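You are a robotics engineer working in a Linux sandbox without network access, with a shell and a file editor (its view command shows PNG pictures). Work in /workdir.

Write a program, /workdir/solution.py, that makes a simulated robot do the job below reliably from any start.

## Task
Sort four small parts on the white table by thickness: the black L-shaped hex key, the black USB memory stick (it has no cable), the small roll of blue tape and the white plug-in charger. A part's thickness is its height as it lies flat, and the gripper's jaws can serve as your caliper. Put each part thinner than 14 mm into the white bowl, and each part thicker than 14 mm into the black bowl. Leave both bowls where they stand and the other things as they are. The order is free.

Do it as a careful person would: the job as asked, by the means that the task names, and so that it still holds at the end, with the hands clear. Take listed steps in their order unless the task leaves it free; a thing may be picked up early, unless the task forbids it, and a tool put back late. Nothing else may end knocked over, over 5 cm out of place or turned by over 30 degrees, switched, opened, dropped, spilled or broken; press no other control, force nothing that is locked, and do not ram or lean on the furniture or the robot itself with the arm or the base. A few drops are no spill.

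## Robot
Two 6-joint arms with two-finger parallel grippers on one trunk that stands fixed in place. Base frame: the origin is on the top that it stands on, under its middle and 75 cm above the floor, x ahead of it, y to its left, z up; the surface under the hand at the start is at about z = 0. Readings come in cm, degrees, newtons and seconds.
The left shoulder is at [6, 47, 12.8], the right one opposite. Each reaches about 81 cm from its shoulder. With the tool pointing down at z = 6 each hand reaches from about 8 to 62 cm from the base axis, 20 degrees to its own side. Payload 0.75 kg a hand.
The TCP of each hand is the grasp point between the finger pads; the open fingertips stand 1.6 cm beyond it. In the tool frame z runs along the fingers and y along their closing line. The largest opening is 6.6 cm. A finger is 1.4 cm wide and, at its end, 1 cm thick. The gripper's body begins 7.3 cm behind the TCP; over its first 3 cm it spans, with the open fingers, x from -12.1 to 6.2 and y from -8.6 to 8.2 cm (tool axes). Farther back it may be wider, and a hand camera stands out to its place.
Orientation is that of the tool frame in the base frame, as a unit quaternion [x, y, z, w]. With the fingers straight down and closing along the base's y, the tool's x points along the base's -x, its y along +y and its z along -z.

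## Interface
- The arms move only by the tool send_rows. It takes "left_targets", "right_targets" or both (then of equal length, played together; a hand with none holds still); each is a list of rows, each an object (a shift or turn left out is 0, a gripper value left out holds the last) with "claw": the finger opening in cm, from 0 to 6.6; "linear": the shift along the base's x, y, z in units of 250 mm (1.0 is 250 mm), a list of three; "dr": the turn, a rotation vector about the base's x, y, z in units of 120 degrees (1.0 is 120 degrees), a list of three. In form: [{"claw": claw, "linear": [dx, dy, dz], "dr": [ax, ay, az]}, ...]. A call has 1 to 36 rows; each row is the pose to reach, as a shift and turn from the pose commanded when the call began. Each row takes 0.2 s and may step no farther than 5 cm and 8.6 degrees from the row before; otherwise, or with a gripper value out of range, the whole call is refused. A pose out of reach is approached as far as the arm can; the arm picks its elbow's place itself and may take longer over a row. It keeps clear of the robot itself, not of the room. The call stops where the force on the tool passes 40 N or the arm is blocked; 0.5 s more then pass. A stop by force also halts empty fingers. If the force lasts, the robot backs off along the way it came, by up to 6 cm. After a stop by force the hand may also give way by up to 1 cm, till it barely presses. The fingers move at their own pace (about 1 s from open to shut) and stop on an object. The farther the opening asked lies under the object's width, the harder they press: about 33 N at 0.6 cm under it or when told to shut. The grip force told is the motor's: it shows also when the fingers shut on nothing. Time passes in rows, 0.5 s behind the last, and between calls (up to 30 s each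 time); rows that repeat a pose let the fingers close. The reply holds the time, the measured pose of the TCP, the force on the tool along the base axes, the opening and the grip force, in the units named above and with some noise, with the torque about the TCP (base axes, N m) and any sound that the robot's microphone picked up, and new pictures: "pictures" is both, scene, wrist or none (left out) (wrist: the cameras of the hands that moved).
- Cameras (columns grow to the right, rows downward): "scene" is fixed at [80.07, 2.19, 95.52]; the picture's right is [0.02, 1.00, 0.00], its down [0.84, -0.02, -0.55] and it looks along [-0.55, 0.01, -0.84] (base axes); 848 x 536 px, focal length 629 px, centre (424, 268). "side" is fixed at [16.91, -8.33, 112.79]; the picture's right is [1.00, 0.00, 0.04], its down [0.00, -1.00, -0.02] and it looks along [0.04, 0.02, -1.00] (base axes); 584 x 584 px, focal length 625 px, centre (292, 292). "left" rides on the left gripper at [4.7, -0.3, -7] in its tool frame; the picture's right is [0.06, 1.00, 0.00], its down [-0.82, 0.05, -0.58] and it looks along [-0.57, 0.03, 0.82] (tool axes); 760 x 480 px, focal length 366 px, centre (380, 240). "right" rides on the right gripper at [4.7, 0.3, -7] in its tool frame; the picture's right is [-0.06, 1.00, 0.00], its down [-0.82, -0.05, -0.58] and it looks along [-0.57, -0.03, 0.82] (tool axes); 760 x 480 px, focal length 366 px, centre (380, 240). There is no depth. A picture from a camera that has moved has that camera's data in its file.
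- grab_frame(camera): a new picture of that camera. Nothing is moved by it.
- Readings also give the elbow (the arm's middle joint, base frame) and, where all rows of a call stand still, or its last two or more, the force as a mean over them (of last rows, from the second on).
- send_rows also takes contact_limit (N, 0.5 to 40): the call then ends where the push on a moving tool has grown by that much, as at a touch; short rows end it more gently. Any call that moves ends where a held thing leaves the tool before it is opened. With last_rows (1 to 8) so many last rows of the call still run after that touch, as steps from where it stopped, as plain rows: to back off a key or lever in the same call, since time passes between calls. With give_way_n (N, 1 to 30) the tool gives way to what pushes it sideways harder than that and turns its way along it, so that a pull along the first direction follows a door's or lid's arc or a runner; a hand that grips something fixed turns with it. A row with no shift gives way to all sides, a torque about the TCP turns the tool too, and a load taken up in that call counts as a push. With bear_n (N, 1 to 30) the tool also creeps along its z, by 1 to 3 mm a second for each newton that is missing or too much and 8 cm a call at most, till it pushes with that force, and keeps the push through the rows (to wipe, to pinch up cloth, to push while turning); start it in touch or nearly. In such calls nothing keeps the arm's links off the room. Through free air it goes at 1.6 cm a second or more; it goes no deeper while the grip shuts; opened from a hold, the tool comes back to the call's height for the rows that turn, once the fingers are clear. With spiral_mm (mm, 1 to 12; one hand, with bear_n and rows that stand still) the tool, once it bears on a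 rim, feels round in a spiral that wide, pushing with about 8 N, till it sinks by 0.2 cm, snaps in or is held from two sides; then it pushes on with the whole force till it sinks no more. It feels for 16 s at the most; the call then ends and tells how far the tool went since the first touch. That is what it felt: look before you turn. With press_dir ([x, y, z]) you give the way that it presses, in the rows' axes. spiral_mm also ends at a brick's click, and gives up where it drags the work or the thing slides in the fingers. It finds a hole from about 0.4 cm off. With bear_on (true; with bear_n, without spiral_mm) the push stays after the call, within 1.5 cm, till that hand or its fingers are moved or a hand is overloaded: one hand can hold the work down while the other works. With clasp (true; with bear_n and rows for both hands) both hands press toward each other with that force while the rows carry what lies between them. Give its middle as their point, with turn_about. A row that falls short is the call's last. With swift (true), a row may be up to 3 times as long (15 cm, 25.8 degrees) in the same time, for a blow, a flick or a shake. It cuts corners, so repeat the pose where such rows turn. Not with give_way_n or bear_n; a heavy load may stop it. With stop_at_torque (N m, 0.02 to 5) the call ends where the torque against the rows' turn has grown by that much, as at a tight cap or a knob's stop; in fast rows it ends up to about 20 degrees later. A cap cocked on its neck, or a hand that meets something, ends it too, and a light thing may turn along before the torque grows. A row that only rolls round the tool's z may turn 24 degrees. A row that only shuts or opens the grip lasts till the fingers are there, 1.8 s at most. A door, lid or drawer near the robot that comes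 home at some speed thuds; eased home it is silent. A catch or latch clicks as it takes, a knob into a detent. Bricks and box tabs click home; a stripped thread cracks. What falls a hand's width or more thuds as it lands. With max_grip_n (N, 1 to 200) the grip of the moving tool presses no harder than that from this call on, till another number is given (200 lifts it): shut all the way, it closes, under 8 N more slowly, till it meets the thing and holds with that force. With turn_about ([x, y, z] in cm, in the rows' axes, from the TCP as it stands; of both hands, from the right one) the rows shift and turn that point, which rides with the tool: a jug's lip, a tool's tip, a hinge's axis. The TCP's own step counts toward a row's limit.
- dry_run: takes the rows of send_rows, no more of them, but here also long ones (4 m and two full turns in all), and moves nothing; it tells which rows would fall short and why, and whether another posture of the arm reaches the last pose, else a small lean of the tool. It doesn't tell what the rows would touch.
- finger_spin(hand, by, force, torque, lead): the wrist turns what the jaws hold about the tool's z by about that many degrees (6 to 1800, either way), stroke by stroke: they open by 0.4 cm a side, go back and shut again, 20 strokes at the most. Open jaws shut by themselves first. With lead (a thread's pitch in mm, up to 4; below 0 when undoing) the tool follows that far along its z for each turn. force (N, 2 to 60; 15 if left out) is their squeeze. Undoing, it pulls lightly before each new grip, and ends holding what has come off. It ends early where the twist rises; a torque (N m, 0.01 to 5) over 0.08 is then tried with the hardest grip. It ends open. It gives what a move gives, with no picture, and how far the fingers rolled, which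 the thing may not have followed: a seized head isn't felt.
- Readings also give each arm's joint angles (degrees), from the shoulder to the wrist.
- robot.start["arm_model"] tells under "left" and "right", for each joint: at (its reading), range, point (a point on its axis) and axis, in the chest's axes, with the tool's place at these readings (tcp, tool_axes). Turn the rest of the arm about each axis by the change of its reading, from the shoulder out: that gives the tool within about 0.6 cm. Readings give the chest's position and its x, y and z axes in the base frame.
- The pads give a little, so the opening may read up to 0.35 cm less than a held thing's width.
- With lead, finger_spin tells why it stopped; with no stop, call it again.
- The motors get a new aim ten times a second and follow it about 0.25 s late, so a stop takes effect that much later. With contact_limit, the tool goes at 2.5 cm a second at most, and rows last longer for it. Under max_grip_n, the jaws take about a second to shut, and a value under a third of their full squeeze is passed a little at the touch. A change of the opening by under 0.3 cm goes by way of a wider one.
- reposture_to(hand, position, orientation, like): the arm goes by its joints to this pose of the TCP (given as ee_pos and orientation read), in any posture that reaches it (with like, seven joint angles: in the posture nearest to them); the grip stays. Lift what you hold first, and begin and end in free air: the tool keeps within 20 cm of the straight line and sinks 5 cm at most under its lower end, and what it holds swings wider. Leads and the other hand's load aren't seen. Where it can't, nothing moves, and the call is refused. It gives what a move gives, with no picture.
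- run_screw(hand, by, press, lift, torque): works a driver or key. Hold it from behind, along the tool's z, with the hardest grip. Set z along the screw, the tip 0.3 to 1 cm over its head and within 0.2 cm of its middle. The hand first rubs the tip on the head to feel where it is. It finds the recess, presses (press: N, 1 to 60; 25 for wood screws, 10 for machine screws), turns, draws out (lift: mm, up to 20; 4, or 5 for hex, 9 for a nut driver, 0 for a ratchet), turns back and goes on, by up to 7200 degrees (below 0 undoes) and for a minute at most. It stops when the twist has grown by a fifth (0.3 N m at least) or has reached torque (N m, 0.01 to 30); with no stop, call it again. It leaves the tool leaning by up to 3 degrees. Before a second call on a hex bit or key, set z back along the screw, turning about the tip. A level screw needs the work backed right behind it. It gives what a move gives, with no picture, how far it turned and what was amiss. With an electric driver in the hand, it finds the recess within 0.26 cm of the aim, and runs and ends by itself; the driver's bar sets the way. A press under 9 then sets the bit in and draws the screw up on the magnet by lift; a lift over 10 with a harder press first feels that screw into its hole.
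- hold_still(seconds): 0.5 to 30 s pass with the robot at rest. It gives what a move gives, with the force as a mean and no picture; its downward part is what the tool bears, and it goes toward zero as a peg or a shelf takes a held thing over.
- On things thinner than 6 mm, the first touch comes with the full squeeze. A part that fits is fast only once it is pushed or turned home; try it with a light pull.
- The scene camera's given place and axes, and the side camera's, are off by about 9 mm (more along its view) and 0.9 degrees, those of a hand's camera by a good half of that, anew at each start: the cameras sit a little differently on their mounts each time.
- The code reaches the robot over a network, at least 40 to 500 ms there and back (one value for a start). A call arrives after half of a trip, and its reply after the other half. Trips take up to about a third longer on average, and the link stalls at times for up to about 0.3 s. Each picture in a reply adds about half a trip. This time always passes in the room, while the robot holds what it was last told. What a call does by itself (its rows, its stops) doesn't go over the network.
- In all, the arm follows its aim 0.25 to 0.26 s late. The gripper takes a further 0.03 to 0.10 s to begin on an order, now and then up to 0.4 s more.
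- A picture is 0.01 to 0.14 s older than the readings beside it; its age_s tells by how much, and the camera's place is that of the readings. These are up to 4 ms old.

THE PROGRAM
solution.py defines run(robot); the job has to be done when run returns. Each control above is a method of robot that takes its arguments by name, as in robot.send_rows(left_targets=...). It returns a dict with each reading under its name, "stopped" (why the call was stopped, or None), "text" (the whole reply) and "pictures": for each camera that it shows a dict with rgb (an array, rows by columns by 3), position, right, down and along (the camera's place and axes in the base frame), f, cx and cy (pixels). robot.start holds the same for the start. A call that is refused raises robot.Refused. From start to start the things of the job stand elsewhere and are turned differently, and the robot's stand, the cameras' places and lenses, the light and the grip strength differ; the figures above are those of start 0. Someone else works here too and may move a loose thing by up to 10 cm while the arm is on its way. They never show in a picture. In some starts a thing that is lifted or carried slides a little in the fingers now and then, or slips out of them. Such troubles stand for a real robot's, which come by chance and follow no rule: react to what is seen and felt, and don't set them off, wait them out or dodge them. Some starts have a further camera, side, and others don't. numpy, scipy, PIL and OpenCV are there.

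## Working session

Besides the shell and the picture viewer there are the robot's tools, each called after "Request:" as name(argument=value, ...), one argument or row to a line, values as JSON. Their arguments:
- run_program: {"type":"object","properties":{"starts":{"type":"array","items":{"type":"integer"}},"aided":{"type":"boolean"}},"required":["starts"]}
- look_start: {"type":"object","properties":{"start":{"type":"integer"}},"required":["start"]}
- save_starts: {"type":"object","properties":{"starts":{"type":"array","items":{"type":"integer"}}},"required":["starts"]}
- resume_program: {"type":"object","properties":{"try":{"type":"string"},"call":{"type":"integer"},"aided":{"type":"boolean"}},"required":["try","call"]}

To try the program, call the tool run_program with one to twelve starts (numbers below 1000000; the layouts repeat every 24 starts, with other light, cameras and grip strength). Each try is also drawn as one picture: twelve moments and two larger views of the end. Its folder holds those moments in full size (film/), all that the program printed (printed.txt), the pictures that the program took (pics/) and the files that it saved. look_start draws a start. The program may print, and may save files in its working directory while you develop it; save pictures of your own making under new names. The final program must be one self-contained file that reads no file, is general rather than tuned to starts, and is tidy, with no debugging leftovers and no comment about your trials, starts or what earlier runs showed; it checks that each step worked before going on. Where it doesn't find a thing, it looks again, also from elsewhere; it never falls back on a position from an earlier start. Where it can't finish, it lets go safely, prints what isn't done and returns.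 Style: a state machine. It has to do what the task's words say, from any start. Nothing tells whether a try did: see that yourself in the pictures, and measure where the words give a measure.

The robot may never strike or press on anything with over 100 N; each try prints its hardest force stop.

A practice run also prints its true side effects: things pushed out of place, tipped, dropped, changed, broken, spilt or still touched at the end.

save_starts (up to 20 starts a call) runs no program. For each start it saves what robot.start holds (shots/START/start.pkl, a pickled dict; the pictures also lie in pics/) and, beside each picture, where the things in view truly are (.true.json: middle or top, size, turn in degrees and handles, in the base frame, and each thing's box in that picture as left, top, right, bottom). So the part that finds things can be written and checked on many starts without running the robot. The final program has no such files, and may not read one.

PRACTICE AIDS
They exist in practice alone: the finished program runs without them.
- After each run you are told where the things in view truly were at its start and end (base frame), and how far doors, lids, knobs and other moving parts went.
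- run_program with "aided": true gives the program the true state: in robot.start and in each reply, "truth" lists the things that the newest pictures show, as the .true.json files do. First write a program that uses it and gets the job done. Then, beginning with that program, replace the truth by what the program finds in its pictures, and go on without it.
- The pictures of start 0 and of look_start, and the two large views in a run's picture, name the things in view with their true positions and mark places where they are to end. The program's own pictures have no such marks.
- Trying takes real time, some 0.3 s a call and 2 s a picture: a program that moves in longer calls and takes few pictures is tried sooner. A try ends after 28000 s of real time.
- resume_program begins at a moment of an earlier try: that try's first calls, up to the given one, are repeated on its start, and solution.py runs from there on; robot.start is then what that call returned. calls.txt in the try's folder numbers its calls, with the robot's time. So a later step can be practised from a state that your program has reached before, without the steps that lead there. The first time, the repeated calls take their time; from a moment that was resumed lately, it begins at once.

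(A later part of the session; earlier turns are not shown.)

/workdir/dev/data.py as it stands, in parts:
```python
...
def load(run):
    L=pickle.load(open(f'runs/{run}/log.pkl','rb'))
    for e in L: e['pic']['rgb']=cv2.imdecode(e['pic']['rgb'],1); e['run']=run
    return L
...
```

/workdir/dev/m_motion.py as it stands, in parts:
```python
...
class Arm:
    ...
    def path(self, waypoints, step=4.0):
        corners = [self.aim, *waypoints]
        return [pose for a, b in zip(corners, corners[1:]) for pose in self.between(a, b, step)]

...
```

```bash
cd /workdir; cat dev/m_job.py
```

```text
# --------------------------------------------------------------------------------------
# Planning and looking
# --------------------------------------------------------------------------------------

PARTS = ("charger", "tape", "USB stick", "hex key")
LIMIT = 1.4                         # thinner parts go into the white bowl, thicker into the black
TABLE = ((29, -4), (35, 54))        # the middle and the half sizes of the area within reach
CRUISE, HIGH = 16.0, 29.0           # the TCP's height on the way, and for a wide view
HOVER = 2.6                         # the fingertips over a part, for the last look
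MARGIN = 2.3                        # the room to keep round the hand
FARTHEST = 72.0                     # from a shoulder to a bowl that its hand can still serve
TILTS = ((0, 0), (12, 0), (-12, 0), (25, 0), (-25, 0), (0, 9), (0, -9),
         (15, 9), (15, -9), (-15, 9), (-15, -9))        # along and across the hand's yaw


@dataclass
class Bowl:
    rim: float
    height: float
    floor: float
    inner_foot: float
    spread: float                   # how far off its middle parts are laid, to lie side by side

    def outside(self, place):
        return Post(place, self.rim - 2.5, self.rim, self.height)

    def wall(self, place):
        return Post(place, self.inner_foot, self.rim - 0.4, self.height, hollow=True)


BOWLS = {"white bowl": Bowl(7.5, 6.8, 1.1, 3.6, 0.0), "black bowl": Bowl(8.55, 7.0, 0.7, 5.0, 2.0)}


def bowl_for(thickness):
    return "white bowl" if thickness < LIMIT else "black bowl"


@dataclass
class Grasp:
    """One way to take a part, wherever it lies."""
    arm: Arm
    grip: Grip
    turn: float
    tilt: tuple
    gap: float

    def pose(self, sighting, height):
        """The hand with its fingertips at this height, over the grip."""
        yaw = sighting.yaw + self.grip.across + self.turn
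        pose = Pose(np.zeros(3), yaw, np.array(self.tilt, float) @ spin(yaw))
        return pose.shifted(np.r_[sighting.point(self.grip.point), height] - pose.point(TIPS))


class Cell:
    """The robot at its table: what is known to stand where, and how to get about and look."""

    def __init__(self, robot):
        self.robot = robot
        self.arms = [Arm(robot, "left"), Arm(robot, "right")]
        self.arm = self.arms[0]     # the arm at work; the other one is parked
        self.body = robot_body([arm.shoulder for arm in self.arms])
        self.known = {}             # each thing's latest sighting
        self.load = None            # the held part's outline (tool frame)
        self.view = None            # the latest view from a hand
        self.fixed_views = []

    def bowl_at(self, place):
        """The name of the bowl that this place lies in, if any."""
        return next((name for name, bowl in BOWLS.items()
                     if name in self.known and apart(place, self.known[name].place) < bowl.rim - 1.5), None)

    def ground(self, place):
        name = self.bowl_at(place)
        return BOWLS[name].floor if name else 0.0

    def bowl_obstacles(self, place):
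        return [(bowl.wall if name == self.bowl_at(place) else bowl.outside)(self.known[name].place)
                for name, bowl in BOWLS.items() if name in self.known]

    def tightness(self, poses, gap):
        """For each pose, by how much the hand is too near the robot's own body."""
        return np.maximum(0, MARGIN - clearance(poses, hand_points(gap), self.body))

    def route(self, arm, goal, shun=None):
        """Waypoints up, across and down to the goal, round the mast and not over the bowl to shun."""
        def via(x, y):
            roll, z = (arm.roll(up) + arm.roll(over)) / 2, (up.place[2] + over.place[2]) / 2
            return arm.eased(Pose([x, y, z], arm.heading(np.array([x, y])) + roll))

        def trouble(poses):
            strain = sum(max(0, arm.stretch(pose) - REACH - 1) for pose in poses)
            crossing = sum(max(0, BOWLS[shun].rim + 5 - apart(pose.place, self.known[shun].place))
                           for pose in poses) if shun in self.known else 0
            return 10 * (self.tightness(poses, MAX_GAP).sum() + strain) + 2 * crossing

        def cost(waypoints):
            poses = arm.path(waypoints)
            return trouble(poses) + len(poses)

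        up, over = arm.eased(arm.aim.at_least(CRUISE)), arm.eased(goal.at_least(CRUISE))
        routes = [[up, over]]
        if trouble(arm.path(routes[0])) > trouble([up, over]) + 1:
            routes += [[up, via(x, y), over] for x in (14, 21, 28, 36, 44) for y in range(-36, 37, 9)]
        return min(routes, key=cost) + [goal]

    def in_reach(self, arm, goal, gap):
        return arm.can_reach(self.route(arm, goal), gap)

    def travel(self, goal, gap=None, shun=None):
        """Goes to the goal; the fingers move only once the hand is up."""
        arm = self.arm
        if apart(arm.aim.place, goal.place) < 5 and abs(wrap(goal.yaw - arm.aim.yaw)) < 25:
            arm.move(goal, gap=gap, step=2.5)
            return
        up, *across = self.route(arm, goal, shun)
        if up.place[2] > arm.aim.place[2] + 1:
            arm.move(up, step=3.0)
        arm.move(*across, gap=gap, step=4.0 if self.load is None else 3.0)

    def park(self):
        self.travel(Pose([30, self.arm.shoulder[1], 28], 0), gap=MAX_GAP)

    def use(self, arm):
        if arm is not self.arm:
            self.park()
            self.arm = arm

    def picture(self, camera):
        return self.robot.grab_frame(camera=camera)["pictures"][camera]

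    def look(self):
        arm = self.arm
        self.view = View(self.picture(arm.name), self.body, arm.pose, arm.gap, arm.mount)
        if self.load is not None:
            self.view.cover(arm.pose.point(self.load))
        return self.view

    def calibrate(self):
        """Parks both arms and finds out where their cameras truly sit."""
        for self.arm in self.arms:
            views = [View(self.robot.start["pictures"][self.arm.name], self.body, self.arm.pose, self.arm.gap)]
            self.park()
            self.arm.mount = find_mount(views + [self.look()])

    def overlook(self):
        """Takes new pictures with the fixed cameras, with an empty hand out of their way."""
        if self.load is None:
            self.park()
        self.fixed_views = [View(self.picture(camera), self.body)
                            for camera in ("scene", "side") if camera in self.robot.start["pictures"]]

    def leads(self, name, least=0.45):
        """Where the fixed cameras suggest that the thing is, the likeliest place first."""
        def rating(sighting):
            return sighting.score * min(1, sighting.seen / 0.7)

        def support(lead):
            return rating(lead) / 10 + sum(
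                max((rating(other) ** 2 for other in sightings if apart(other.place, lead.place) < 5), default=0)
                for sightings in found)

        found = [search(view, name, *TABLE) for view in self.fixed_views]
        leads = []
        for lead in sorted(itertools.chain(*found), key=support, reverse=True):
            if rating(lead) > least and all(apart(lead.place, other.place) > 5 for other in leads):
                leads.append(lead)
        return leads

    def arm_cost(self, arm, bowl):
        """How ill the arm suits work that ends at this bowl."""
        distance = apart(arm.shoulder, self.known[bowl].place) if bowl in self.known else 0
        return 0.15 * max(0, distance - 52) + 12 * (distance > FARTHEST) + 0.5 * (arm is not self.arm)

    def look_at(self, place, height, bowl, shun=None):
        """Brings a hand camera over the place and takes a picture there."""
        options = []
        for arm, roll, back in itertools.product(self.arms if self.load is None else [self.arm],
                                                 (0, 45, -45, 90, -90, 135, -135), (0.25 * height, 0)):
            yaw = arm.heading(place) + roll
            pose = arm.eased(Pose(np.r_[place - back * unit(yaw), height], yaw))
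            blind = hidden(pose.point(LENS), level(place + circle(4, 12), 1), self.body).mean()
            cost = (3 * self.tightness([pose], MAX_GAP)[0] + 4 * blind + np.linalg.norm(pose.lean) / 10
                    + abs(roll) / 90 + (back == 0) + self.arm_cost(arm, bowl))
            if arm.stretch(pose) <= REACH:
                options.append((cost, arm, pose))
        for _, arm, pose in sorted(options, key=lambda option: option[0])[:6]:
            if self.in_reach(arm, pose, MAX_GAP):
                self.use(arm)
                self.travel(pose, MAX_GAP if self.load is None else None, shun)
                return self.look()
        return None

    def spot(self, name, place, height, bowl, shun=None):
        """Looks for the thing round the place; what is not seen plainly gets a second, closer look."""
        for _ in range(2):
            view = self.look_at(place, height, bowl, shun)
            found = search(view, name, place, height * np.ones(2)) if view else []
            if not found or found[0].score < 0.62:
                return False
            best = found[0]
            if best.plain and height == CRUISE and apart(best.place, place) < 7:
                self.known[name] = best
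                return True
            place, height = best.place, CRUISE
        return False

    def places_to_search(self, name):
        """Places and heights to look from: where it was last, fresh leads, then all over the table."""
        if name in self.known:
            yield self.known[name].place, CRUISE
            yield self.known[name].place, HIGH
        self.overlook()
        for lead in self.leads(name)[:4]:
            yield lead.place, CRUISE
        for y in (-34, -14, 8, 30):
            for x in (14, 32, 50):
                yield np.array([x, y], float), HIGH

    def find(self, name, bowl, shun=None):
        """Finds the thing with a hand camera; bowl is where the hand has to go afterwards."""
        if not any(self.spot(name, place, height, bowl, shun) for place, height in self.places_to_search(name)):
            self.known.pop(name, None)
            raise Setback(f"the {name} was not found")

    def follow(self, part, reach):
        """Looks at the part again from where the hand is; tells whether it lies within reach of its place."""
        view, last = self.look(), self.known[part]
        for name in BOWLS:
            if apart(self.known[name].place, last.place) < 18:
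                bowl = track(view, self.known[name], 3.0)
                if bowl.score > 0.85:
                    self.known[name] = bowl
        near = track(view, last, reach)
        if near.score > 0.93 and near.seen > 0.72:
            self.known[part] = near
            return True
        found = search(view, part, last.place, (13, 13))
        if found and found[0].plain and found[0].score > near.score + 0.05:
            self.known[part] = found[0]
            return False
        if near.score < 0.75:
            raise Setback(f"the {part} is no longer in sight")
        self.known[part] = near
        return True

    def backed(self, pose):
        """The pose moved back as far as there is room, which brings more of a part into the picture."""
        poses = [self.arm.eased(pose.shifted(np.r_[-back * unit(pose.yaw), 0])) for back in (2.4, 1.2, 0)]
        return poses[np.argmin(self.tightness(poses, MAX_GAP))]

    def grasp_cost(self, grasp, sighting):
        """What speaks against the grasp from the room round it."""
        arm, ground = grasp.arm, self.ground(sighting.place)
        poses = [grasp.pose(sighting, ground + height) for height in (0, 4, 9)]
        if arm.stretch(poses[1]) > REACH + 1 or abs(arm.roll(poses[0])) > MAX_ROLL:
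            return np.inf
        to_bowls = clearance(poses, hand_points(grasp.gap), self.bowl_obstacles(sighting.place)).min()
        feet = np.array([(x, side * (grasp.gap / 2 + y), TIPS[2])
                         for x in (-0.9, 0, 0.9) for y in (0, 0.7, 1.4) for side in (-1, 1)])
        feet = poses[0].point(feet)
        feet = feet[np.linalg.norm(feet[:, :2] - sighting.place, axis=1) > 2.0 * (sighting.look.period == 0)]
        pixels = self.view.project(feet)
        cluttered = np.mean(self.view.sees(pixels) & (sample(self.view.masks["white"], pixels) < 0.5))
        blind = hidden(poses[1].point(LENS), sighting.outline[::4], self.body).mean()
        return (4 * self.tightness(poses + [arm.eased(poses[0].at_least(CRUISE))], grasp.gap).max()
                + 3 * max(0, 1.6 - to_bowls) + 8 * cluttered + 3 * blind + abs(arm.roll(poses[0])) / 120
                + 0.3 * max(0, arm.stretch(poses[1]) - REACH + 3))

    def plan_grasp(self, part, bowl, failed):
        """The best grasp that the robot can reach, other than those like one that failed."""
        def own_cost(grasp):
            repeated = sum(grasp.grip is other.grip and grasp.turn == other.turn for other in failed)
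            return (grasp.grip.cost + abs(grasp.tilt[0]) / 12 + abs(grasp.tilt[1]) / 5 + 1.5 * repeated
                    + grasp.grip.width + 2.3 - grasp.gap + self.arm_cost(grasp.arm, bowl))

        sighting = self.known[part]
        grasps = [Grasp(arm, grip, turn, tilt, grip.width + play) for arm, grip, turn, tilt, play
                  in itertools.product(self.arms, sighting.look.grips, (90, -90), TILTS, (2.3, 1.5))]
        rated, least = [], np.inf
        for grasp in sorted(grasps, key=own_cost):
            if own_cost(grasp) > least + 2.5:
                break
            rated.append((own_cost(grasp) + self.grasp_cost(grasp, sighting), grasp))
            least = min(least, rated[-1][0])
        for cost, grasp in sorted(rated, key=lambda option: option[0])[:25]:
            low = grasp.pose(sighting, self.ground(sighting.place) - 0.6)
            if np.isfinite(cost) and self.in_reach(grasp.arm, low, grasp.gap):
                return grasp
        raise Setback(f"no grasp of the {part} is in reach")

    def plan_release(self, name, side, pile):
        """The pose that holds the load low in the bowl, over what lies there; None if out of reach."""
        arm, bowl, centre = self.arm, BOWLS[name], self.known[name].place
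        heading = arm.heading(centre)
        spot = centre + side * bowl.spread * unit(heading + 90)
        points = np.r_[hand_points(arm.gap + 2), self.load]
        for lean in range(0, 43, 6):
            pose = Pose(np.zeros(3), heading, lean * unit(heading))
            load = pose.point(self.load)
            middle = (load.min(axis=0) + load.max(axis=0))[:2] / 2
            pose = pose.shifted(np.r_[spot - middle, bowl.floor + pile + 0.5 - load[:, 2].min()])
            while clearance([pose], points, [bowl.wall(centre)])[0] < 0.8:
                pose = pose.raised(0.4)
            if arm.stretch(pose) < REACH - 1 and arm.can_reach([pose], arm.gap + 2):
                return pose
        return None


# --------------------------------------------------------------------------------------
# The state machine
# --------------------------------------------------------------------------------------

MAX_ATTEMPTS = 7


class State(Enum):
    SURVEY = auto()
    CHOOSE = auto()
    FIND = auto()
    APPROACH = auto()
    FEEL_TOP = auto()
    STRADDLE = auto()
    SEIZE = auto()
    CARRY = auto()
    RELEASE = auto()
    SET_DOWN = auto()
    CONFIRM = auto()
    RECOVER = auto()
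    INSPECT = auto()
    FINISH = auto()
    END = auto()


class Sorter:
    """Each state is the method of its name: it does one step, checks it and returns the next state."""

    def __init__(self, robot):
        self.cell = Cell(robot)
        self.part = None
        self.grasp = None
        self.top = None                 # the fingertips' height on the part's top
        self.readings = {part: [] for part in PARTS}
        self.thickness = {}
        self.failed = []                # grasps that did not work out
        self.attempts = Counter()
        self.done = set()
        self.inspections = 0

    def run(self):
        state = State.SURVEY
        while state is not State.END:
            try:
                state = getattr(self, state.name.lower())()
            except Setback as setback:
                print(f"{state.name.lower()}: {setback}")
                self.attempts[state] += 1
                stuck = state in (State.SURVEY, State.RECOVER, State.INSPECT) and self.attempts[state] > 3
                state = State.FINISH if stuck else State.SURVEY if state is State.SURVEY else State.RECOVER

    @property
    def arm(self):
        return self.cell.arm

    @property
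    def sighting(self):
        return self.cell.known[self.part]

    @property
    def bowl(self):
        """The part's bowl; until it is measured, the one that its looks suggest."""
        return bowl_for(self.thickness.get(self.part, LOOKS[self.part][0].height))

    @property
    def wrong_bowl(self):
        return next(name for name in BOWLS if name != self.bowl)

    def holding(self):
        return self.cell.load is not None and self.arm.gap > min(0.4 * self.grasp.grip.width, 0.6)

    def check_hold(self):
        if not self.holding():
            raise Setback(f"the {self.part} slipped out")

    def over_part(self, height):
        ground = self.cell.ground(self.sighting.place)
        return self.grasp.pose(self.sighting, ground + self.sighting.look.height + height)

    def note_thickness(self, reading):
        """Takes a reading that fits the picture or repeats an earlier one; any other is taken again."""
        repeats = any(abs(reading - earlier) < 0.15 for earlier in self.readings[self.part])
        self.readings[self.part].append(reading)
        if reading < 0.2 or not (repeats or abs(reading - self.sighting.look.height) < 0.45):
            raise Setback(f"doubtful reading of {10 * reading:.0f} mm for the {self.part}")
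        self.thickness[self.part] = reading
        print(f"{self.part}: {10 * reading:.0f} mm thick, for the {self.bowl}")

    def survey(self):
        cell = self.cell
        if not cell.fixed_views:
            cell.calibrate()
        cell.overlook()
        for name in LOOKS:
            for lead in cell.leads(name)[:1]:
                cell.known[name] = lead
        for name in BOWLS:
            cell.find(name, name)
        return State.CHOOSE

    def choose(self):
        left = [part for part in PARTS if part not in self.done and self.attempts[part] < MAX_ATTEMPTS]
        if not left:
            return State.INSPECT
        self.part = min(left, key=lambda part: self.attempts[part] // 3)
        return State.FIND

    def find(self):
        self.attempts[self.part] += 1
        for name in BOWLS:
            if name not in self.cell.known:
                self.cell.find(name, name)
        self.cell.find(self.part, self.bowl)
        if self.part in self.thickness and self.cell.bowl_at(self.sighting.place) == self.bowl:
            self.done.add(self.part)
            return State.CHOOSE
        return State.APPROACH

    def approach(self):
        """Comes down over the part in two stages, and begins anew if it turns out to lie elsewhere."""
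        cell, self.top = self.cell, None
        for _ in range(4):
            self.grasp = cell.plan_grasp(self.part, self.bowl, self.failed)
            cell.use(self.grasp.arm)
            cell.travel(cell.backed(self.over_part(7.0)), MAX_GAP)
            planned = cell.grasp_cost(self.grasp, self.sighting)
            if not cell.follow(self.part, 3.0) or cell.grasp_cost(self.grasp, self.sighting) > planned + 2.5:
                continue
            self.arm.move(self.arm.eased(self.over_part(6.5)), self.over_part(HOVER), gap=self.grasp.gap, step=1.2)
            if cell.follow(self.part, 1.5):
                slim = self.grasp.grip.width < 1
                return State.STRADDLE if slim or self.part in self.thickness else State.FEEL_TOP
            self.arm.move(self.arm.aim.raised(4.5))
        raise Setback(f"the {self.part} does not stay in one place")

    def feel_top(self):
        """The first half of a depth measure: the shut jaws rest on the part's top."""
        self.arm.set_gap(0)
        self.top = self.arm.touch(self.over_part(0))
        self.arm.move(self.arm.eased(self.over_part(6.5)), step=1.5)
        self.arm.move(self.over_part(HOVER), gap=self.grasp.gap, step=1.0)
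        if self.cell.follow(self.part, 1.5):
            return State.STRADDLE
        raise Setback(f"the {self.part} has moved")

    def straddle(self):
        """The second half: the open jaws go down round the part and rest on the table."""
        table = self.arm.touch(self.over_part(-self.sighting.look.height))
        if self.top is not None:
            self.note_thickness(self.top - table)
        return State.SEIZE

    def seize(self):
        """Shuts the jaws; the hex key's shaft is as high as it is wide, so they read its thickness."""
        arm, width = self.arm, self.grasp.grip.width
        arm.set_gap(0)
        if not max(0.15, width - 0.7) < arm.gap < width + 0.7:
            raise Setback(f"the jaws stopped at {10 * arm.gap:.0f} mm on the {self.part}")
        if self.part not in self.thickness:
            self.note_thickness(arm.gap)
        outline = self.sighting.outline
        corners = np.r_[outline, level(outline[:, :2], arm.pose.tip_height(arm.gap))]
        self.cell.load = (corners - arm.pose.place) @ arm.pose.axes
        arm.move(arm.aim.raised(3.5), step=1.0)
        self.check_hold()
        return State.CARRY

    def carry(self):
        if apart(self.arm.shoulder, self.cell.known[self.bowl].place) > FARTHEST + 3:
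            return State.SET_DOWN
        self.cell.find(self.bowl, self.bowl, shun=self.wrong_bowl)
        self.check_hold()
        return State.RELEASE

    def release(self):
        arm = self.arm
        inside = [part for part in self.done if bowl_for(self.thickness[part]) == self.bowl]
        pile = max((self.thickness[part] for part in inside), default=0)
        pose = self.cell.plan_release(self.bowl, 1 if inside else -1, pile)
        if pose is None:
            return State.SET_DOWN
        arm.move(arm.eased(pose.at_least(CRUISE - 1.5)), step=2.0)
        arm.move(pose.raised(1.5), step=1.5)
        arm.nudge(pose)
        self.check_hold()
        self.let_go()
        return State.CONFIRM

    def let_go(self):
        arm = self.arm
        self.cell.load = None
        self.cell.known[self.part] = Sighting(self.sighting.look, arm.pose.place[:2], 0)
        arm.set_gap(max(arm.gap, self.grasp.grip.width) + 1.9)
        arm.move(arm.eased(arm.aim.at_least(CRUISE)), step=2.0)

    def set_down(self):
        """Lays the part on a free spot that both arms reach."""
        def room(spot):
            others = [apart(spot, sighting.place) - sighting.look.radius
                      for name, sighting in cell.known.items() if name != self.part]
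            return min(others + [8.0]) - 0.1 * abs(spot[1])

        cell, arm = self.cell, self.arm
        spot = max(itertools.product((16, 20, 24, 28), range(-12, 13, 4)), key=room)
        yaw = arm.heading(np.array(spot))
        pose = Pose([*spot, 0], yaw, np.array(self.grasp.tilt, float) @ spin(yaw))
        pose = pose.raised(-pose.point(cell.load)[:, 2].min())
        cell.travel(pose.raised(3.0), shun=self.wrong_bowl)
        arm.touch(pose)
        self.let_go()
        return State.CHOOSE

    def confirm(self):
        cell = self.cell
        cell.find(self.bowl, self.bowl)
        if shows_in_bowl(cell.view, cell.known[self.bowl], self.part) > 2.0:
            self.done.add(self.part)
        else:
            print(f"the {self.part} does not show in the {self.bowl}")
        return State.CHOOSE

    def recover(self):
        """Gets the hand clear after a setback, and finds out what became of a carried part."""
        cell, arm = self.cell, self.arm
        if cell.load is not None:
            arm.set_gap(0)
        if self.holding():
            self.attempts["load"] += 1
            arm.move(arm.eased(arm.aim.at_least(CRUISE)), step=2.0)
            return State.CARRY if self.attempts["load"] % 3 else State.SET_DOWN
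        if cell.load is not None:
            near_bowl = self.bowl in cell.known and apart(arm.pose.place, cell.known[self.bowl].place) < 18
            self.let_go()
            return State.CONFIRM if near_bowl else State.CHOOSE
        if arm.aim.place[2] < CRUISE - 1:
            self.failed.append(self.grasp)
            if arm.gap > 0.1:
                arm.set_gap(max(arm.gap, self.grasp.gap))
            arm.move(arm.eased(arm.aim.at_least(CRUISE)), step=2.0)
        return State.CHOOSE

    def inspect(self):
        """Makes sure that no part that counts as sorted still lies on the table."""
        cell = self.cell
        self.inspections += 1
        cell.overlook()
        for part in sorted(self.done):
            bowl = bowl_for(self.thickness[part])
            for lead in cell.leads(part, least=0.85)[:2]:
                if (cell.bowl_at(lead.place) is None and cell.spot(part, lead.place, CRUISE, bowl)
                        and cell.bowl_at(cell.known[part].place) != bowl):
                    self.done.remove(part)
                    return State.CHOOSE if self.inspections < 3 else State.FINISH
        return State.FINISH

    def finish(self):
        try:
            if self.holding():
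                self.set_down()
            self.cell.park()
        except Setback as setback:
            print(f"finish: {setback}")
        left = [part for part in PARTS if part not in self.done]
        print("not done: " + ", ".join(left) if left else "all four parts are sorted")
        return State.END


def run(robot):
    Sorter(robot).run()
```

```bash
cd /workdir; cat dev/wrap.py dev/sub.py dev/show.py dev/ev_bowl.py dev/lib.py; ls runs; ls runs/009_start4 | head; ls shots | head -50
```

```text
# ---- development wrapper (never part of the final file) ----
import pickle as _pk, time as _tm
def run(robot):
    LOG=[]; TR=[]; T={t['name']:t for t in robot.start.get('truth',[])}
    NM={'hex key':'hex key','USB stick':'usb stick','tape':'insulating tape','charger':'usb charger','white bowl':'cereal bowl','black bowl':'takeout bowl'}
    class R:
        start=robot.start; Refused=robot.Refused; n=0; t=0
        def __getattr__(s,k):
            f=getattr(robot,k)
            def g(**kw):
                r=f(**kw); R.n+=1; R.t=r.get('time_s',R.t)
                for t in r.get('truth') or []: T[t['name']]=t
                if k=='dry_run' and 'fall short' in r['text']: TR.append('    dry: '+r['text'][:160])
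                if k=='send_rows':
                    h=S.cell.arm.name
                    TR.append('      #%d t%.0f %s %s g%.2f F%s %s'%(R.n,R.t,h[0],np.round(r[h+'_ee_pos'],2).tolist(),r[h+'_finger_gap'],np.round(r[h+'_force']).tolist(),r['stopped'] or ''))
                    if 'sound' in r['text'] or 'thud' in r['text']: TR.append('    SOUND '+[l for l in r['text'].split('\n') if 'sound' in l or 'thud' in l][0][:200])
                return r
            return g
    if DROP_SIDE: R.start=dict(robot.start,pictures={k:v for k,v in robot.start['pictures'].items() if k!='side'})
    S=Sorter(R()); c=S.cell
    pic=c.picture
    def picture(cam):
        p=pic(cam); a=c.arm
        LOG.append(dict(i=len(LOG),tag=cur[0],part=S.part,cam=cam,pic=dict(p,rgb=cv2.imencode('.png',p['rgb'])[1]),truth=dict(T),pose=(a.reply[a.name+'_ee_pos'],a.reply[a.name+'_orientation']),gap=a.gap,mount=a.mount,load=c.load,found=[]))
        return p
    c.picture=picture; cur=['']
    se=search
    def search2(view,name,*a,**k):
        f=se(view,name,*a,**k); t=T.get(NM[name])
        tp=np.array(t['centre'][:2])+np.array({'hex key':[0,-1.5],'USB stick':[-.65,0],'charger':[-.75,0]}.get(name,[0,0]))@spin(t['yaw']) if t else np.zeros(2)
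        TR.append('    p%d %s %s: '%(len(LOG)-1,'wrist' if view.hand else 'fixed',name)+' '.join('[%.2f s%.2f e%s]'%(x.score,x.seen,np.round(x.place-tp,1).tolist()) for x in f[:2]))
        if view.hand and f: LOG[-1]['found'].append((name,f[0].outline,f[0].score))
        return f
    globals()['search']=search2
    tk=track
    def track2(view,last,reach):
        x=tk(view,last,reach)
        TR.append('    p%d track %s: [%.2f s%.2f d%s]'%(len(LOG)-1,last.look.channel+('B' if last.look.is_bowl else ''),x.score,x.seen,np.round(x.place-last.place,1).tolist()))
        if not last.look.is_bowl: LOG[-1]['found'].append(('t',x.outline,x.score))
        return x
    globals()['track']=track2
    sb=shows_in_bowl
    def sb2(view,bowl,part):
        x=sb(view,bowl,part); TR.append('    p%d inbowl %s %.1f'%(len(LOG)-1,part,x)); return x
    globals()['shows_in_bowl']=sb2
    for st in State:
        n=st.name.lower()
        if hasattr(S,n):
            def w(f=getattr(S,n),n=n):
                cur[0]=n; TR.append('%s %s #%d t%.0f'%(n.upper(),S.part,R.n,R.t))
                try: r=f()
                except Setback as e: TR.append('  SETBACK %s'%e); raise
                if n=='approach': g=S.grasp; TR.append('    grasp %s pt%s roll%.0f tilt%s gap%.1f cost%.1f'%(g.arm.name,np.round(g.grip.point,1).tolist(),g.arm.roll(g.arm.aim),g.tilt,g.gap,c.grasp_cost(g,S.sighting)))
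                return r
            setattr(S,n,w)
    t0=_tm.process_time()
    try: S.run()
    finally:
        _pk.dump(LOG,open('log.pkl','wb')); open('trace.txt','w').write('\n'.join(TR)+'\n')
        print('cpu %.0f pics %d'%(_tm.process_time()-t0,len(LOG)))
def sub(p,pairs):
    s=open(p).read()
    for a,b in pairs:
        if isinstance(a,tuple):
            assert s.count(a[0])==1,(s.count(a[0]),a[0])
            i=s.index(a[0]); j=s.index(a[1],i); s=s[:i]+b+s[j:]
        else:
            assert s.count(a)==1,(s.count(a),a); s=s.replace(a,b)
    open(p,'w').write(s)
from lib import *
L=load(sys.argv[1]); ims=[]
for i in map(int,sys.argv[2].split(',')):
    e=L[i]; im=e['pic']['rgb'][...,::-1].copy()
    if e['cam'] in('left','right'):
        v=View(e['pic'],BODY,Pose.read(*e['pose']),e['gap'],e['mount'])
        for n,o,sc in e['found']:
            P=v.project(o)
            for q in P: cv2.circle(im,tuple(np.round(np.clip(q,-99,999)).astype(int).tolist()),2,(0,0,255),-1)
    cv2.putText(im,'%d %s %s '%(i,e['tag'],e['part'])+' '.join('%.2f'%f[2] for f in e['found']),(5,22),0,.8,(0,200,0),2); ims.append(im)
n=min(3,len(ims)); grid(ims,n,{1:1,2:.8,3:.6}[n])
from lib import *
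from ev_fixed import N
for run in sys.argv[1:]:
  for e in load(run):
    if e['tag'] in('confirm','survey') and e['cam'] in('left','right') and e['found']:
        v=View(e['pic'],BODY,Pose.read(*e['pose']),e['gap'],e['mount']); n,o,sc=e['found'][0]
        if n not in BOWLS or sc<.74: continue
        b=search(v,n,o.mean(0)[:2],(3,3))[0]; c=e['truth'][N[n]]['centre']
        print(run,e['i'],n,*['%s%s %.1f'%(p[:3],'*' if apart(e['truth'][N[p]]['centre'],c)<7 else ' ',shows_in_bowl(v,b,p)) for p in (PARTS[2:] if n[0]=='w' else PARTS[:2])])
import sys,os; sys.path.insert(0,'/workdir/dev')
from data import *
for _n in ('head','motion','view','find','job'):
    if os.path.exists(f'/workdir/dev/m_{_n}.py'): exec(compile(open(f'/workdir/dev/m_{_n}.py').read(),f'm_{_n}.py','exec'))
BODY=robot_body([np.array([6,47,12.8]),np.array([6,-47,12.8])])
def views(run):
    L=load(run); mount={}
    for h in('left','right'):
        E=[e for e in L if e['cam']==h and e['gap']>6.4][:2]
        if E: mount[h]=find_mount([View(e['pic'],BODY,Pose.read(*e['pose']),e['gap']) for e in E])
    for e in L:
        if e['cam'] in('left','right'): yield e,View(e['pic'],BODY,Pose.read(*e['pose']),e['gap'],mount[e['cam']])
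        else: yield e,View(e['pic'],BODY)
003_start0
004_start3
005_start30
005_start33
005_start4
005_start5
006_start30
006_start4
007_start0
007_start5
008_start5
009_start0
009_start21
009_start4
009_start5
calls.txt
film
film.png
log.pkl
pics
printed.txt
solution.py
trace.txt
0
1
10
11
12
13
14
15
16
17
18
19
2
20
21
22
23
24
25
26
27
28
29
3
30
31
32
33
34
35
36
37
38
39
4
5
6
7
8
9
```

```bash
cd /workdir; cat runs/009_start4/printed.txt; grep -n "" runs/009_start4/trace.txt | sed -n '120,260p' | cut -c1-220
```

```text
charger: 24 mm thick, for the black bowl
tape: 19 mm thick, for the black bowl
USB stick: 9 mm thick, for the white bowl
approach: a move ended early: out of reach
seize: a move ended early: stopped in row 1 (right hand): the force on the tool passed its limit at 40 N (the readings are from after the stop); the commanded pose is now the measured one
approach: a move ended early: out of reach
hex key: 4 mm thick, for the white bowl
carry: a move ended early: stopped in row 1 (right hand): the held thing left the tool; the commanded pose is now the measured one
the hex key does not show in the white bowl
approach: no grasp of the hex key is in reach
approach: no grasp of the hex key is in reach
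approach: no grasp of the hex key is in reach
not done: hex key
cpu 47 pics 40
120:      #104 t117 r [43.64, -3.06, 13.95] g1.30 F[-17.0, -19.0, -6.0] 
121:      #105 t119 r [43.64, -3.09, 6.83] g1.30 F[4.0, 5.0, 6.0] 
122:      #106 t120 r [43.68, -3.12, 5.03] g1.30 F[-16.0, -18.0, -2.0] 
123:      #107 t122 r [43.76, -3.17, 5.04] g3.26 F[-6.0, -8.0, -2.0] 
124:      #108 t124 r [43.94, -2.97, 13.22] g3.26 F[0.0, 1.0, -7.0] 
125:CONFIRM tape #108 t124
126:      #110 t126 r [40.74, -5.82, 13.59] g6.63 F[-1.0, -3.0, -7.0] 
127:    p19 wrist black bowl: [1.00 s0.60 e[-0.0, -0.4]] [0.75 s0.56 e[-1.8, -0.5]]
128:    p19 inbowl tape 30.2
129:CHOOSE tape #111 t126
130:FIND USB stick #111 t126
131:      #113 t129 r [14.8, -22.78, 15.95] g6.63 F[5.0, 10.0, 2.0] 
132:    p20 wrist USB stick: [1.00 s1.00 e[0.0, -0.4]] [0.61 s1.00 e[-0.2, 0.9]]
133:APPROACH USB stick #114 t129
134:      #116 t132 r [13.76, -22.04, 9.5] g6.63 F[-0.0, 2.0, 7.0] 
135:    p21 track dark: [1.00 s1.00 d[0.1, 0.1]]
136:      #118 t134 r [13.54, -19.59, 5.29] g4.11 F[1.0, 2.0, 6.0] 
137:    p22 track dark: [1.00 s1.00 d[0.1, 0.1]]
138:    grasp right pt[0, 0] roll26 tilt(0, 0) gap4.1 cost0.2
139:FEEL_TOP USB stick #119 t134
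140:      #120 t136 r [13.49, -19.61, 5.22] g0.01 F[0.0, 4.0, 6.0] 
141:      #121 t137 r [13.62, -19.45, 4.61] g0.01 F[0.0, 0.0, 6.0] 
142:      #122 t138 r [13.67, -19.31, 3.87] g0.01 F[2.0, 2.0, 7.0] 
143:      #123 t139 r [13.67, -19.38, 3.21] g0.01 F[-0.0, 3.0, 6.0] 
144:      #124 t140 r [13.66, -19.48, 2.9] g0.01 F[-0.0, 3.0, 7.0] 
145:      #125 t141 r [13.65, -19.45, 2.66] g0.01 F[1.0, 2.0, 7.0] 
146:      #126 t142 r [13.67, -19.39, 2.56] g0.01 F[-0.0, 2.0, 11.0] 
147:      #127 t143 r [13.67, -19.32, 2.56] g0.01 F[-2.0, -1.0, 21.0] 
148:      #128 t144 r [13.68, -19.32, 2.57] g0.01 F[-1.0, -1.0, 6.0] 
149:      #129 t146 r [13.43, -20.08, 8.04] g0.01 F[1.0, -1.0, -10.0] 
150:      #130 t148 r [13.61, -19.45, 5.36] g4.04 F[0.0, 2.0, 6.0] 
151:    p23 track dark: [1.00 s1.00 d[-0.0, -0.1]]
152:STRADDLE USB stick #131 t148
153:      #132 t149 r [13.61, -19.45, 4.65] g4.04 F[0.0, 3.0, 6.0] 
154:      #133 t150 r [13.6, -19.47, 3.92] g4.04 F[-0.0, 3.0, 5.0] 
155:      #134 t151 r [13.61, -19.54, 3.21] g4.04 F[-0.0, 3.0, 6.0] 
156:      #135 t152 r [13.59, -19.6, 2.52] g4.04 F[-0.0, 2.0, 6.0] 
157:      #136 t153 r [13.64, -19.61, 2.26] g4.04 F[-0.0, 3.0, 6.0] 
158:      #137 t154 r [13.65, -19.63, 2.05] g4.04 F[-1.0, 1.0, 7.0] 
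159:      #138 t155 r [13.72, -19.54, 1.68] g4.04 F[1.0, 2.0, 6.0] 
160:      #139 t156 r [13.72, -19.54, 1.67] g4.06 F[0.0, 0.0, 21.0] 
161:      #140 t157 r [13.72, -19.54, 1.68] g4.06 F[1.0, 6.0, 10.0] 
162:SEIZE USB stick #140 t157
163:      #141 t158 r [13.7, -19.57, 1.68] g1.67 F[1.0, 4.0, 10.0] 
164:      #142 t160 r [13.52, -20.2, 4.13] g1.66 F[-1.0, -1.0, -9.0] 
165:CARRY USB stick #142 t160
166:      #144 t162 r [13.72, -19.83, 14.99] g1.66 F[1.0, 0.0, -8.0] 
167:      #145 t165 r [27.87, -28.5, 15.5] g1.66 F[8.0, 7.0, 2.0] 
168:    p24 wrist white bowl: [1.00 s0.58 e[-0.1, -0.3]] [0.82 s0.51 e[-0.0, -0.2]]
169:RELEASE USB stick #146 t165
170:      #148 t166 r [30.58, -26.36, 14.55] g1.66 F[-9.0, -8.0, -3.0] 
171:      #149 t169 r [30.94, -26.03, 5.02] g1.66 F[2.0, 1.0, 6.0] 
172:      #150 t170 r [31.05, -26.02, 3.29] g1.66 F[2.0, 2.0, 6.0] 
173:      #151 t172 r [31.06, -26.04, 3.28] g3.70 F[0.0, -1.0, 0.0] 
174:      #152 t174 r [30.99, -26.32, 15.11] g3.70 F[-1.0, 0.0, -9.0] 
175:CONFIRM USB stick #152 t174
176:      #154 t176 r [28.24, -28.58, 15.85] g6.59 F[11.0, 7.0, 3.0] 
177:    p25 wrist white bowl: [1.00 s0.75 e[-0.2, -0.2]] [0.94 s0.76 e[0.0, -0.2]]
178:    p25 inbowl USB stick 2.0
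179:CHOOSE USB stick #155 t176
180:FIND hex key #155 t176
181:      #157 t178 r [10.67, -39.6, 16.42] g6.59 F[4.0, 4.0, 5.0] 
182:    p26 wrist hex key: [0.97 s0.87 e[0.1, -0.3]] [0.82 s0.51 e[-0.3, -4.8]]
183:APPROACH hex key #158 t178
184:      #160 t185 r [16.39, -35.84, 9.92] g6.59 F[1.0, -0.0, 6.0] 
185:  SETBACK a move ended early: out of reach
186:RECOVER hex key #160 t185
187:      #161 t186 r [16.37, -35.82, 9.85] g6.59 F[1.0, -1.0, 6.0] 
188:      #162 t188 r [16.4, -35.98, 15.22] g6.59 F[-0.0, 1.0, -9.0] 
189:CHOOSE hex key #162 t188
190:FIND hex key #162 t188
191:      #164 t191 r [10.39, -40.11, 15.76] g6.59 F[2.0, 6.0, 6.0] 
192:    p27 wrist hex key: [0.98 s0.85 e[0.0, -0.3]] [0.83 s0.51 e[-0.3, -5.0]]
193:APPROACH hex key #165 t191
194:    dry: right hand would fall short: row 23, 24 (row 23: the arm would meet the robot's body; short by 1.5 cm and 0.0 degrees; no clear posture reaches the last pose fr
195:      #168 t198 r [15.3, -31.12, 9.1] g6.59 F[1.0, 0.0, 5.0] 
196:      #169 t199 r [15.3, -31.12, 8.93] g6.59 F[0.0, 1.0, 7.0] 
197:    p28 track dark: [1.00 s0.81 d[0.1, 0.0]]
198:      #171 t202 r [16.11, -33.39, 4.24] g2.88 F[0.0, 1.0, 6.0] 
199:    p29 track dark: [1.00 s0.55 d[-0.5, 0.2]]
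200:    p29 wrist hex key: [1.00 s0.55 e[-0.3, -0.1]] [0.78 s0.54 e[3.3, 4.9]]
201:    grasp right pt[4.5, 2.0] roll-128 tilt(12, 0) gap2.8 cost1.8
202:STRADDLE hex key #172 t202
203:      #173 t204 r [15.98, -33.54, 3.57] g2.88 F[2.0, 2.0, 7.0] 
204:      #174 t205 r [15.9, -33.47, 2.89] g2.88 F[2.0, 1.0, 7.0] 
205:      #175 t206 r [15.78, -33.59, 2.22] g2.88 F[2.0, 1.0, 7.0] 
206:      #176 t207 r [15.79, -33.52, 1.98] g2.88 F[2.0, 2.0, 7.0] 
207:      #177 t208 r [15.83, -33.51, 1.76] g2.88 F[2.0, 0.0, 9.0] 
208:      #178 t209 r [15.85, -33.5, 1.75] g2.90 F[1.0, 2.0, 24.0] 
209:      #179 t210 r [15.83, -33.5, 1.75] g2.85 F[2.0, -1.0, 14.0] 
210:SEIZE hex key #179 t210
211:      #180 t211 r [15.4, -33.63, 1.74] g0.67 F[-0.0, 1.0, 4.0] stopped in row 1 (right hand): the force on the tool passed its limit at 40 N (the readings are from after the stop); the commanded pose is now the measu
212:  SETBACK a move ended early: stopped in row 1 (right hand): the force on the tool passed its limit at 40 N (the readings are from after the stop); the commanded pose is now the measured one
213:RECOVER hex key #180 t211
214:      #181 t213 r [15.35, -33.56, 1.76] g2.81 F[1.0, 4.0, 2.0] 
215:      #182 t215 r [15.32, -33.74, 15.5] g2.87 F[-2.0, 1.0, -9.0] 
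216:CHOOSE hex key #182 t215
217:FIND hex key #182 t215
218:      #184 t220 r [9.93, -39.99, 16.1] g6.57 F[1.0, 7.0, 4.0] 
219:    p30 wrist hex key: [0.97 s0.79 e[-0.2, -0.4]] [0.88 s0.49 e[0.6, -4.8]]
220:APPROACH hex key #185 t220
221:      #187 t226 r [15.99, -35.89, 10.27] g6.57 F[2.0, 1.0, 6.0] 
222:  SETBACK a move ended early: out of reach
223:RECOVER hex key #187 t226
224:      #188 t227 r [15.99, -35.94, 10.15] g6.57 F[0.0, 1.0, 6.0] 
225:      #189 t228 r [15.79, -36.13, 15.07] g6.57 F[2.0, 0.0, -8.0] 
226:CHOOSE hex key #189 t228
227:FIND hex key #189 t228
228:      #191 t231 r [9.27, -40.69, 15.73] g6.57 F[1.0, 7.0, 6.0] 
229:    p31 wrist hex key: [0.96 s0.79 e[-0.2, -0.4]] [0.89 s0.49 e[0.6, -4.8]]
230:APPROACH hex key #192 t231
231:      #194 t239 r [14.37, -31.58, 8.73] g6.57 F[-1.0, 2.0, 6.0] 
232:      #195 t240 r [14.37, -31.64, 8.56] g6.57 F[-1.0, 2.0, 6.0] 
233:    p32 track dark: [0.97 s0.81 d[0.3, 0.1]]
234:      #197 t242 r [15.17, -33.75, 4.21] g2.85 F[-1.0, 2.0, 8.0] 
235:    p33 track dark: [1.00 s0.54 d[-0.3, -0.0]]
236:    p33 wrist hex key: [1.00 s0.54 e[0.1, -0.1]] [0.84 s0.54 e[3.2, 5.1]]
237:    grasp right pt[4.5, 2.0] roll-128 tilt(12, 0) gap2.8 cost1.6
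238:STRADDLE hex key #198 t242
239:      #199 t245 r [15.08, -33.7, 3.62] g2.85 F[1.0, 1.0, 7.0] 
240:      #200 t246 r [15.04, -33.72, 2.85] g2.85 F[2.0, 1.0, 7.0] 
241:      #201 t247 r [15.05, -33.68, 2.73] g2.85 F[2.0, 1.0, 7.0] 
242:      #202 t248 r [15.06, -33.64, 2.49] g2.85 F[0.0, 1.0, 8.0] 
243:      #203 t249 r [15.15, -33.66, 2.18] g2.85 F[-1.0, 3.0, 6.0] 
244:      #204 t250 r [15.17, -33.65, 2.04] g2.85 F[1.0, 2.0, 7.0] 
245:      #205 t251 r [15.13, -33.71, 1.94] g2.85 F[1.0, 1.0, 8.0] 
246:      #206 t252 r [15.17, -33.68, 1.76] g2.89 F[-2.0, 2.0, 14.0] 
247:      #207 t253 r [15.18, -33.68, 1.75] g2.89 F[-1.0, 5.0, 24.0] 
248:      #208 t254 r [15.18, -33.68, 1.75] g2.89 F[-3.0, -2.0, 21.0] 
249:SEIZE hex key #208 t254
250:      #209 t255 r [14.98, -33.74, 1.71] g0.44 F[-6.0, 0.0, 24.0] 
251:      #210 t257 r [14.93, -34.47, 4.66] g0.45 F[1.0, 0.0, -10.0] 
252:CARRY hex key #210 t257
253:      #212 t258 r [14.96, -34.17, 15.08] g0.02 F[1.0, 1.0, -8.0] 
254:      #213 t259 r [14.98, -34.11, 15.14] g0.02 F[2.0, 3.0, 3.0] stopped in row 1 (right hand): the held thing left the tool; the commanded pose is now the measured one
255:  SETBACK a move ended early: stopped in row 1 (right hand): the held thing left the tool; the commanded pose is now the measured one
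256:RECOVER hex key #213 t259
257:      #214 t260 r [14.97, -34.11, 15.14] g0.02 F[1.0, 2.0, 3.0] 
258:      #215 t262 r [15.0, -34.13, 15.13] g2.42 F[2.0, 1.0, 2.0] 
259:      #216 t263 r [14.97, -34.23, 15.71] g2.42 F[-2.0, -1.0, -8.0] 
260:CONFIRM hex key #216 t263
```

```bash
cd /workdir; cat dev/data.py; python3 - <<'E'
import sys; sys.path.insert(0,'dev')
import json,glob,numpy as np
for s in range(24):
    T={}
    for f in glob.glob(f'shots/{s}/pics/*.true.json'):
        d=json.load(open(f)); d=d if isinstance(d,list) else d.get('things',d)
        for t in d: T[t['name']]=t
    out=[]
    for n in ('hex key','usb stick','insulating tape','usb charger','cereal bowl','takeout bowl'):
        t=T.get(n)
        if not t: out.append(n[:5]+' ?'); continue
        c=np.array(t['centre'][:2]); r=np.hypot(*(c-[6,-47]))
        out.append('%s(%.0f,%.0f y%.0f r%.0f)'%(n[:5],*c,t['yaw'],r))
    print(s,*out)
E
```

```text
import pickle,cv2,numpy as np,json,glob
def load(run):
    L=pickle.load(open(f'runs/{run}/log.pkl','rb'))
    for e in L: e['pic']['rgb']=cv2.imdecode(e['pic']['rgb'],1); e['run']=run
    return L
def grid(ims,n,scale=1.0,name='dev/m0.jpg'):
    h=max(i.shape[0] for i in ims); w=max(i.shape[1] for i in ims)
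    ims=[cv2.copyMakeBorder(i,0,h-i.shape[0],0,w-i.shape[1],0) for i in ims]
    while len(ims)%n: ims.append(np.zeros_like(ims[0]))
    G=np.vstack([np.hstack(ims[i:i+n]) for i in range(0,len(ims),n)])
    if scale!=1: G=cv2.resize(G,None,fx=scale,fy=scale,interpolation=cv2.INTER_AREA)
    cv2.imwrite(name,G,[1,90])
0 hex k(18,-37 y-45 r15) usb s(13,-25 y-52 r23) insul(6,-13 y-40 r34) usb c(22,-6 y-150 r44) cerea(32,-25 y-9 r34) takeo(46,-4 y100 r59)
1 hex k(23,-28 y55 r26) usb s(27,-16 y18 r37) insul(19,2 y136 r51) usb c(27,16 y-70 r66) cerea(43,-17 y-176 r48) takeo(42,8 y83 r66)
2 hex k(10,-19 y-91 r28) usb s(12,-2 y73 r45) insul(10,7 y-120 r54) usb c(14,19 y-159 r66) cerea(25,-14 y73 r38) takeo(40,8 y-3 r65)
3 hex k(14,-28 y-150 r21) usb s(12,-19 y71 r29) insul(24,0 y-118 r50) usb c(13,5 y19 r53) cerea(34,-29 y59 r33) takeo(43,8 y14 r66)
4 hex k(12,-35 y14 r13) usb s(13,-19 y100 r29) insul(19,-9 y69 r40) usb c(14,0 y137 r48) cerea(31,-26 y87 r33) takeo(44,-2 y99 r59)
5 hex k(17,-32 y-167 r19) usb s(18,-15 y-95 r34) insul(10,-5 y85 r42) usb c(9,8 y-40 r55) cerea(31,-14 y0 r41) takeo(39,9 y-151 r65)
6 hex k(14,-18 y11 r30) usb s(22,-8 y-151 r42) insul(32,-0 y118 r53) usb c(18,15 y169 r63) cerea(41,-18 y0 r45) takeo(52,9 y-20 r72)
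7 hex k(16,-21 y72 r27) usb s(10,-2 y90 r45) insul(17,4 y-75 r52) usb c(23,16 y-11 r65) cerea(28,-15 y96 r39) takeo(39,7 y-81 r64)
8 hex k(26,-35 y169 r23) usb s(12,-15 y-167 r33) insul(12,-6 y-10 r41) usb c(21,6 y-76 r55) cerea(38,-15 y-178 r45) takeo(39,9 y2 r65)
9 hex k(27,-34 y-153 r25) usb s(18,-25 y-77 r25) insul(17,-2 y177 r46) usb c(20,5 y-162 r54) cerea(38,-17 y85 r44) takeo(39,8 y-72 r65)
10 hex k(6,-29 y141 r18) usb s(6,-17 y46 r30) insul(14,-6 y-98 r42) usb c(8,7 y103 r54) cerea(26,-28 y87 r27) takeo(45,2 y22 r63)
11 hex k(17,-18 y-1 r31) usb s(12,-9 y-11 r38) insul(14,0 y-4 r48) usb c(23,17 y133 r66) cerea(41,-14 y0 r48) takeo(54,10 y178 r75)
12 hex k(35,-30 y111 r34) usb s(22,-13 y-62 r38) insul(27,-0 y-1 r51) usb c(23,10 y15 r60) cerea(44,-15 y-3 r50) takeo(47,10 y-165 r71)
13 hex k(13,-30 y72 r18) usb s(18,-19 y-44 r30) insul(16,-5 y84 r43) usb c(23,4 y113 r54) cerea(36,-20 y108 r40) takeo(40,10 y14 r66)
14 hex k(14,-36 y11 r14) usb s(21,-22 y57 r29) insul(9,-8 y11 r40) usb c(12,6 y-138 r53) cerea(33,-24 y0 r36) takeo(41,-2 y-29 r57)
15 hex k(20,-18 y-121 r32) usb s(9,-12 y120 r35) insul(11,1 y-14 r48) usb c(9,20 y-94 r67) cerea(33,-14 y0 r42) takeo(32,8 y45 r61)
16 hex k(16,-16 y47 r33) usb s(18,-7 y66 r42) insul(27,-4 y-29 r48) usb c(15,17 y-165 r64) cerea(43,-16 y5 r48) takeo(53,8 y-25 r72)
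17 hex k(20,-18 y11 r32) usb s(10,-9 y-39 r38) insul(10,4 y-175 r52) usb c(14,22 y180 r70) cerea(36,-16 y-88 r43) takeo(41,8 y-120 r65)
18 hex k(15,-36 y58 r15) usb s(16,-13 y-168 r35) insul(21,-4 y-162 r45) usb c(10,6 y-76 r54) cerea(29,-19 y0 r36) takeo(42,4 y-173 r62)
19 hex k(1,-17 y163 r30) usb s(10,-11 y-9 r36) insul(11,7 y-133 r54) usb c(24,18 y163 r68) cerea(18,-22 y-94 r27) takeo(39,10 y83 r66)
20 hex k(6,-21 y130 r26) usb s(12,-1 y112 r47) insul(20,4 y-136 r53) usb c(12,22 y-9 r69) cerea(32,-14 y0 r42) takeo(43,6 y-62 r65)
21 hex k(23,-36 y-179 r20) usb s(17,-21 y53 r29) insul(9,-11 y45 r37) usb c(14,-0 y85 r47) cerea(38,-32 y-83 r35) takeo(52,-5 y-143 r62)
22 hex k(16,-36 y86 r15) usb s(9,-21 y41 r26) insul(12,-5 y-134 r43) usb c(20,4 y-90 r53) cerea(35,-20 y178 r40) takeo(42,1 y17 r60)
23 hex k(19,-32 y122 r20) usb s(14,-14 y139 r34) insul(24,-5 y119 r45) usb c(11,1 y-154 r48) cerea(33,-25 y7 r35) takeo(47,3 y-171 r64)
```

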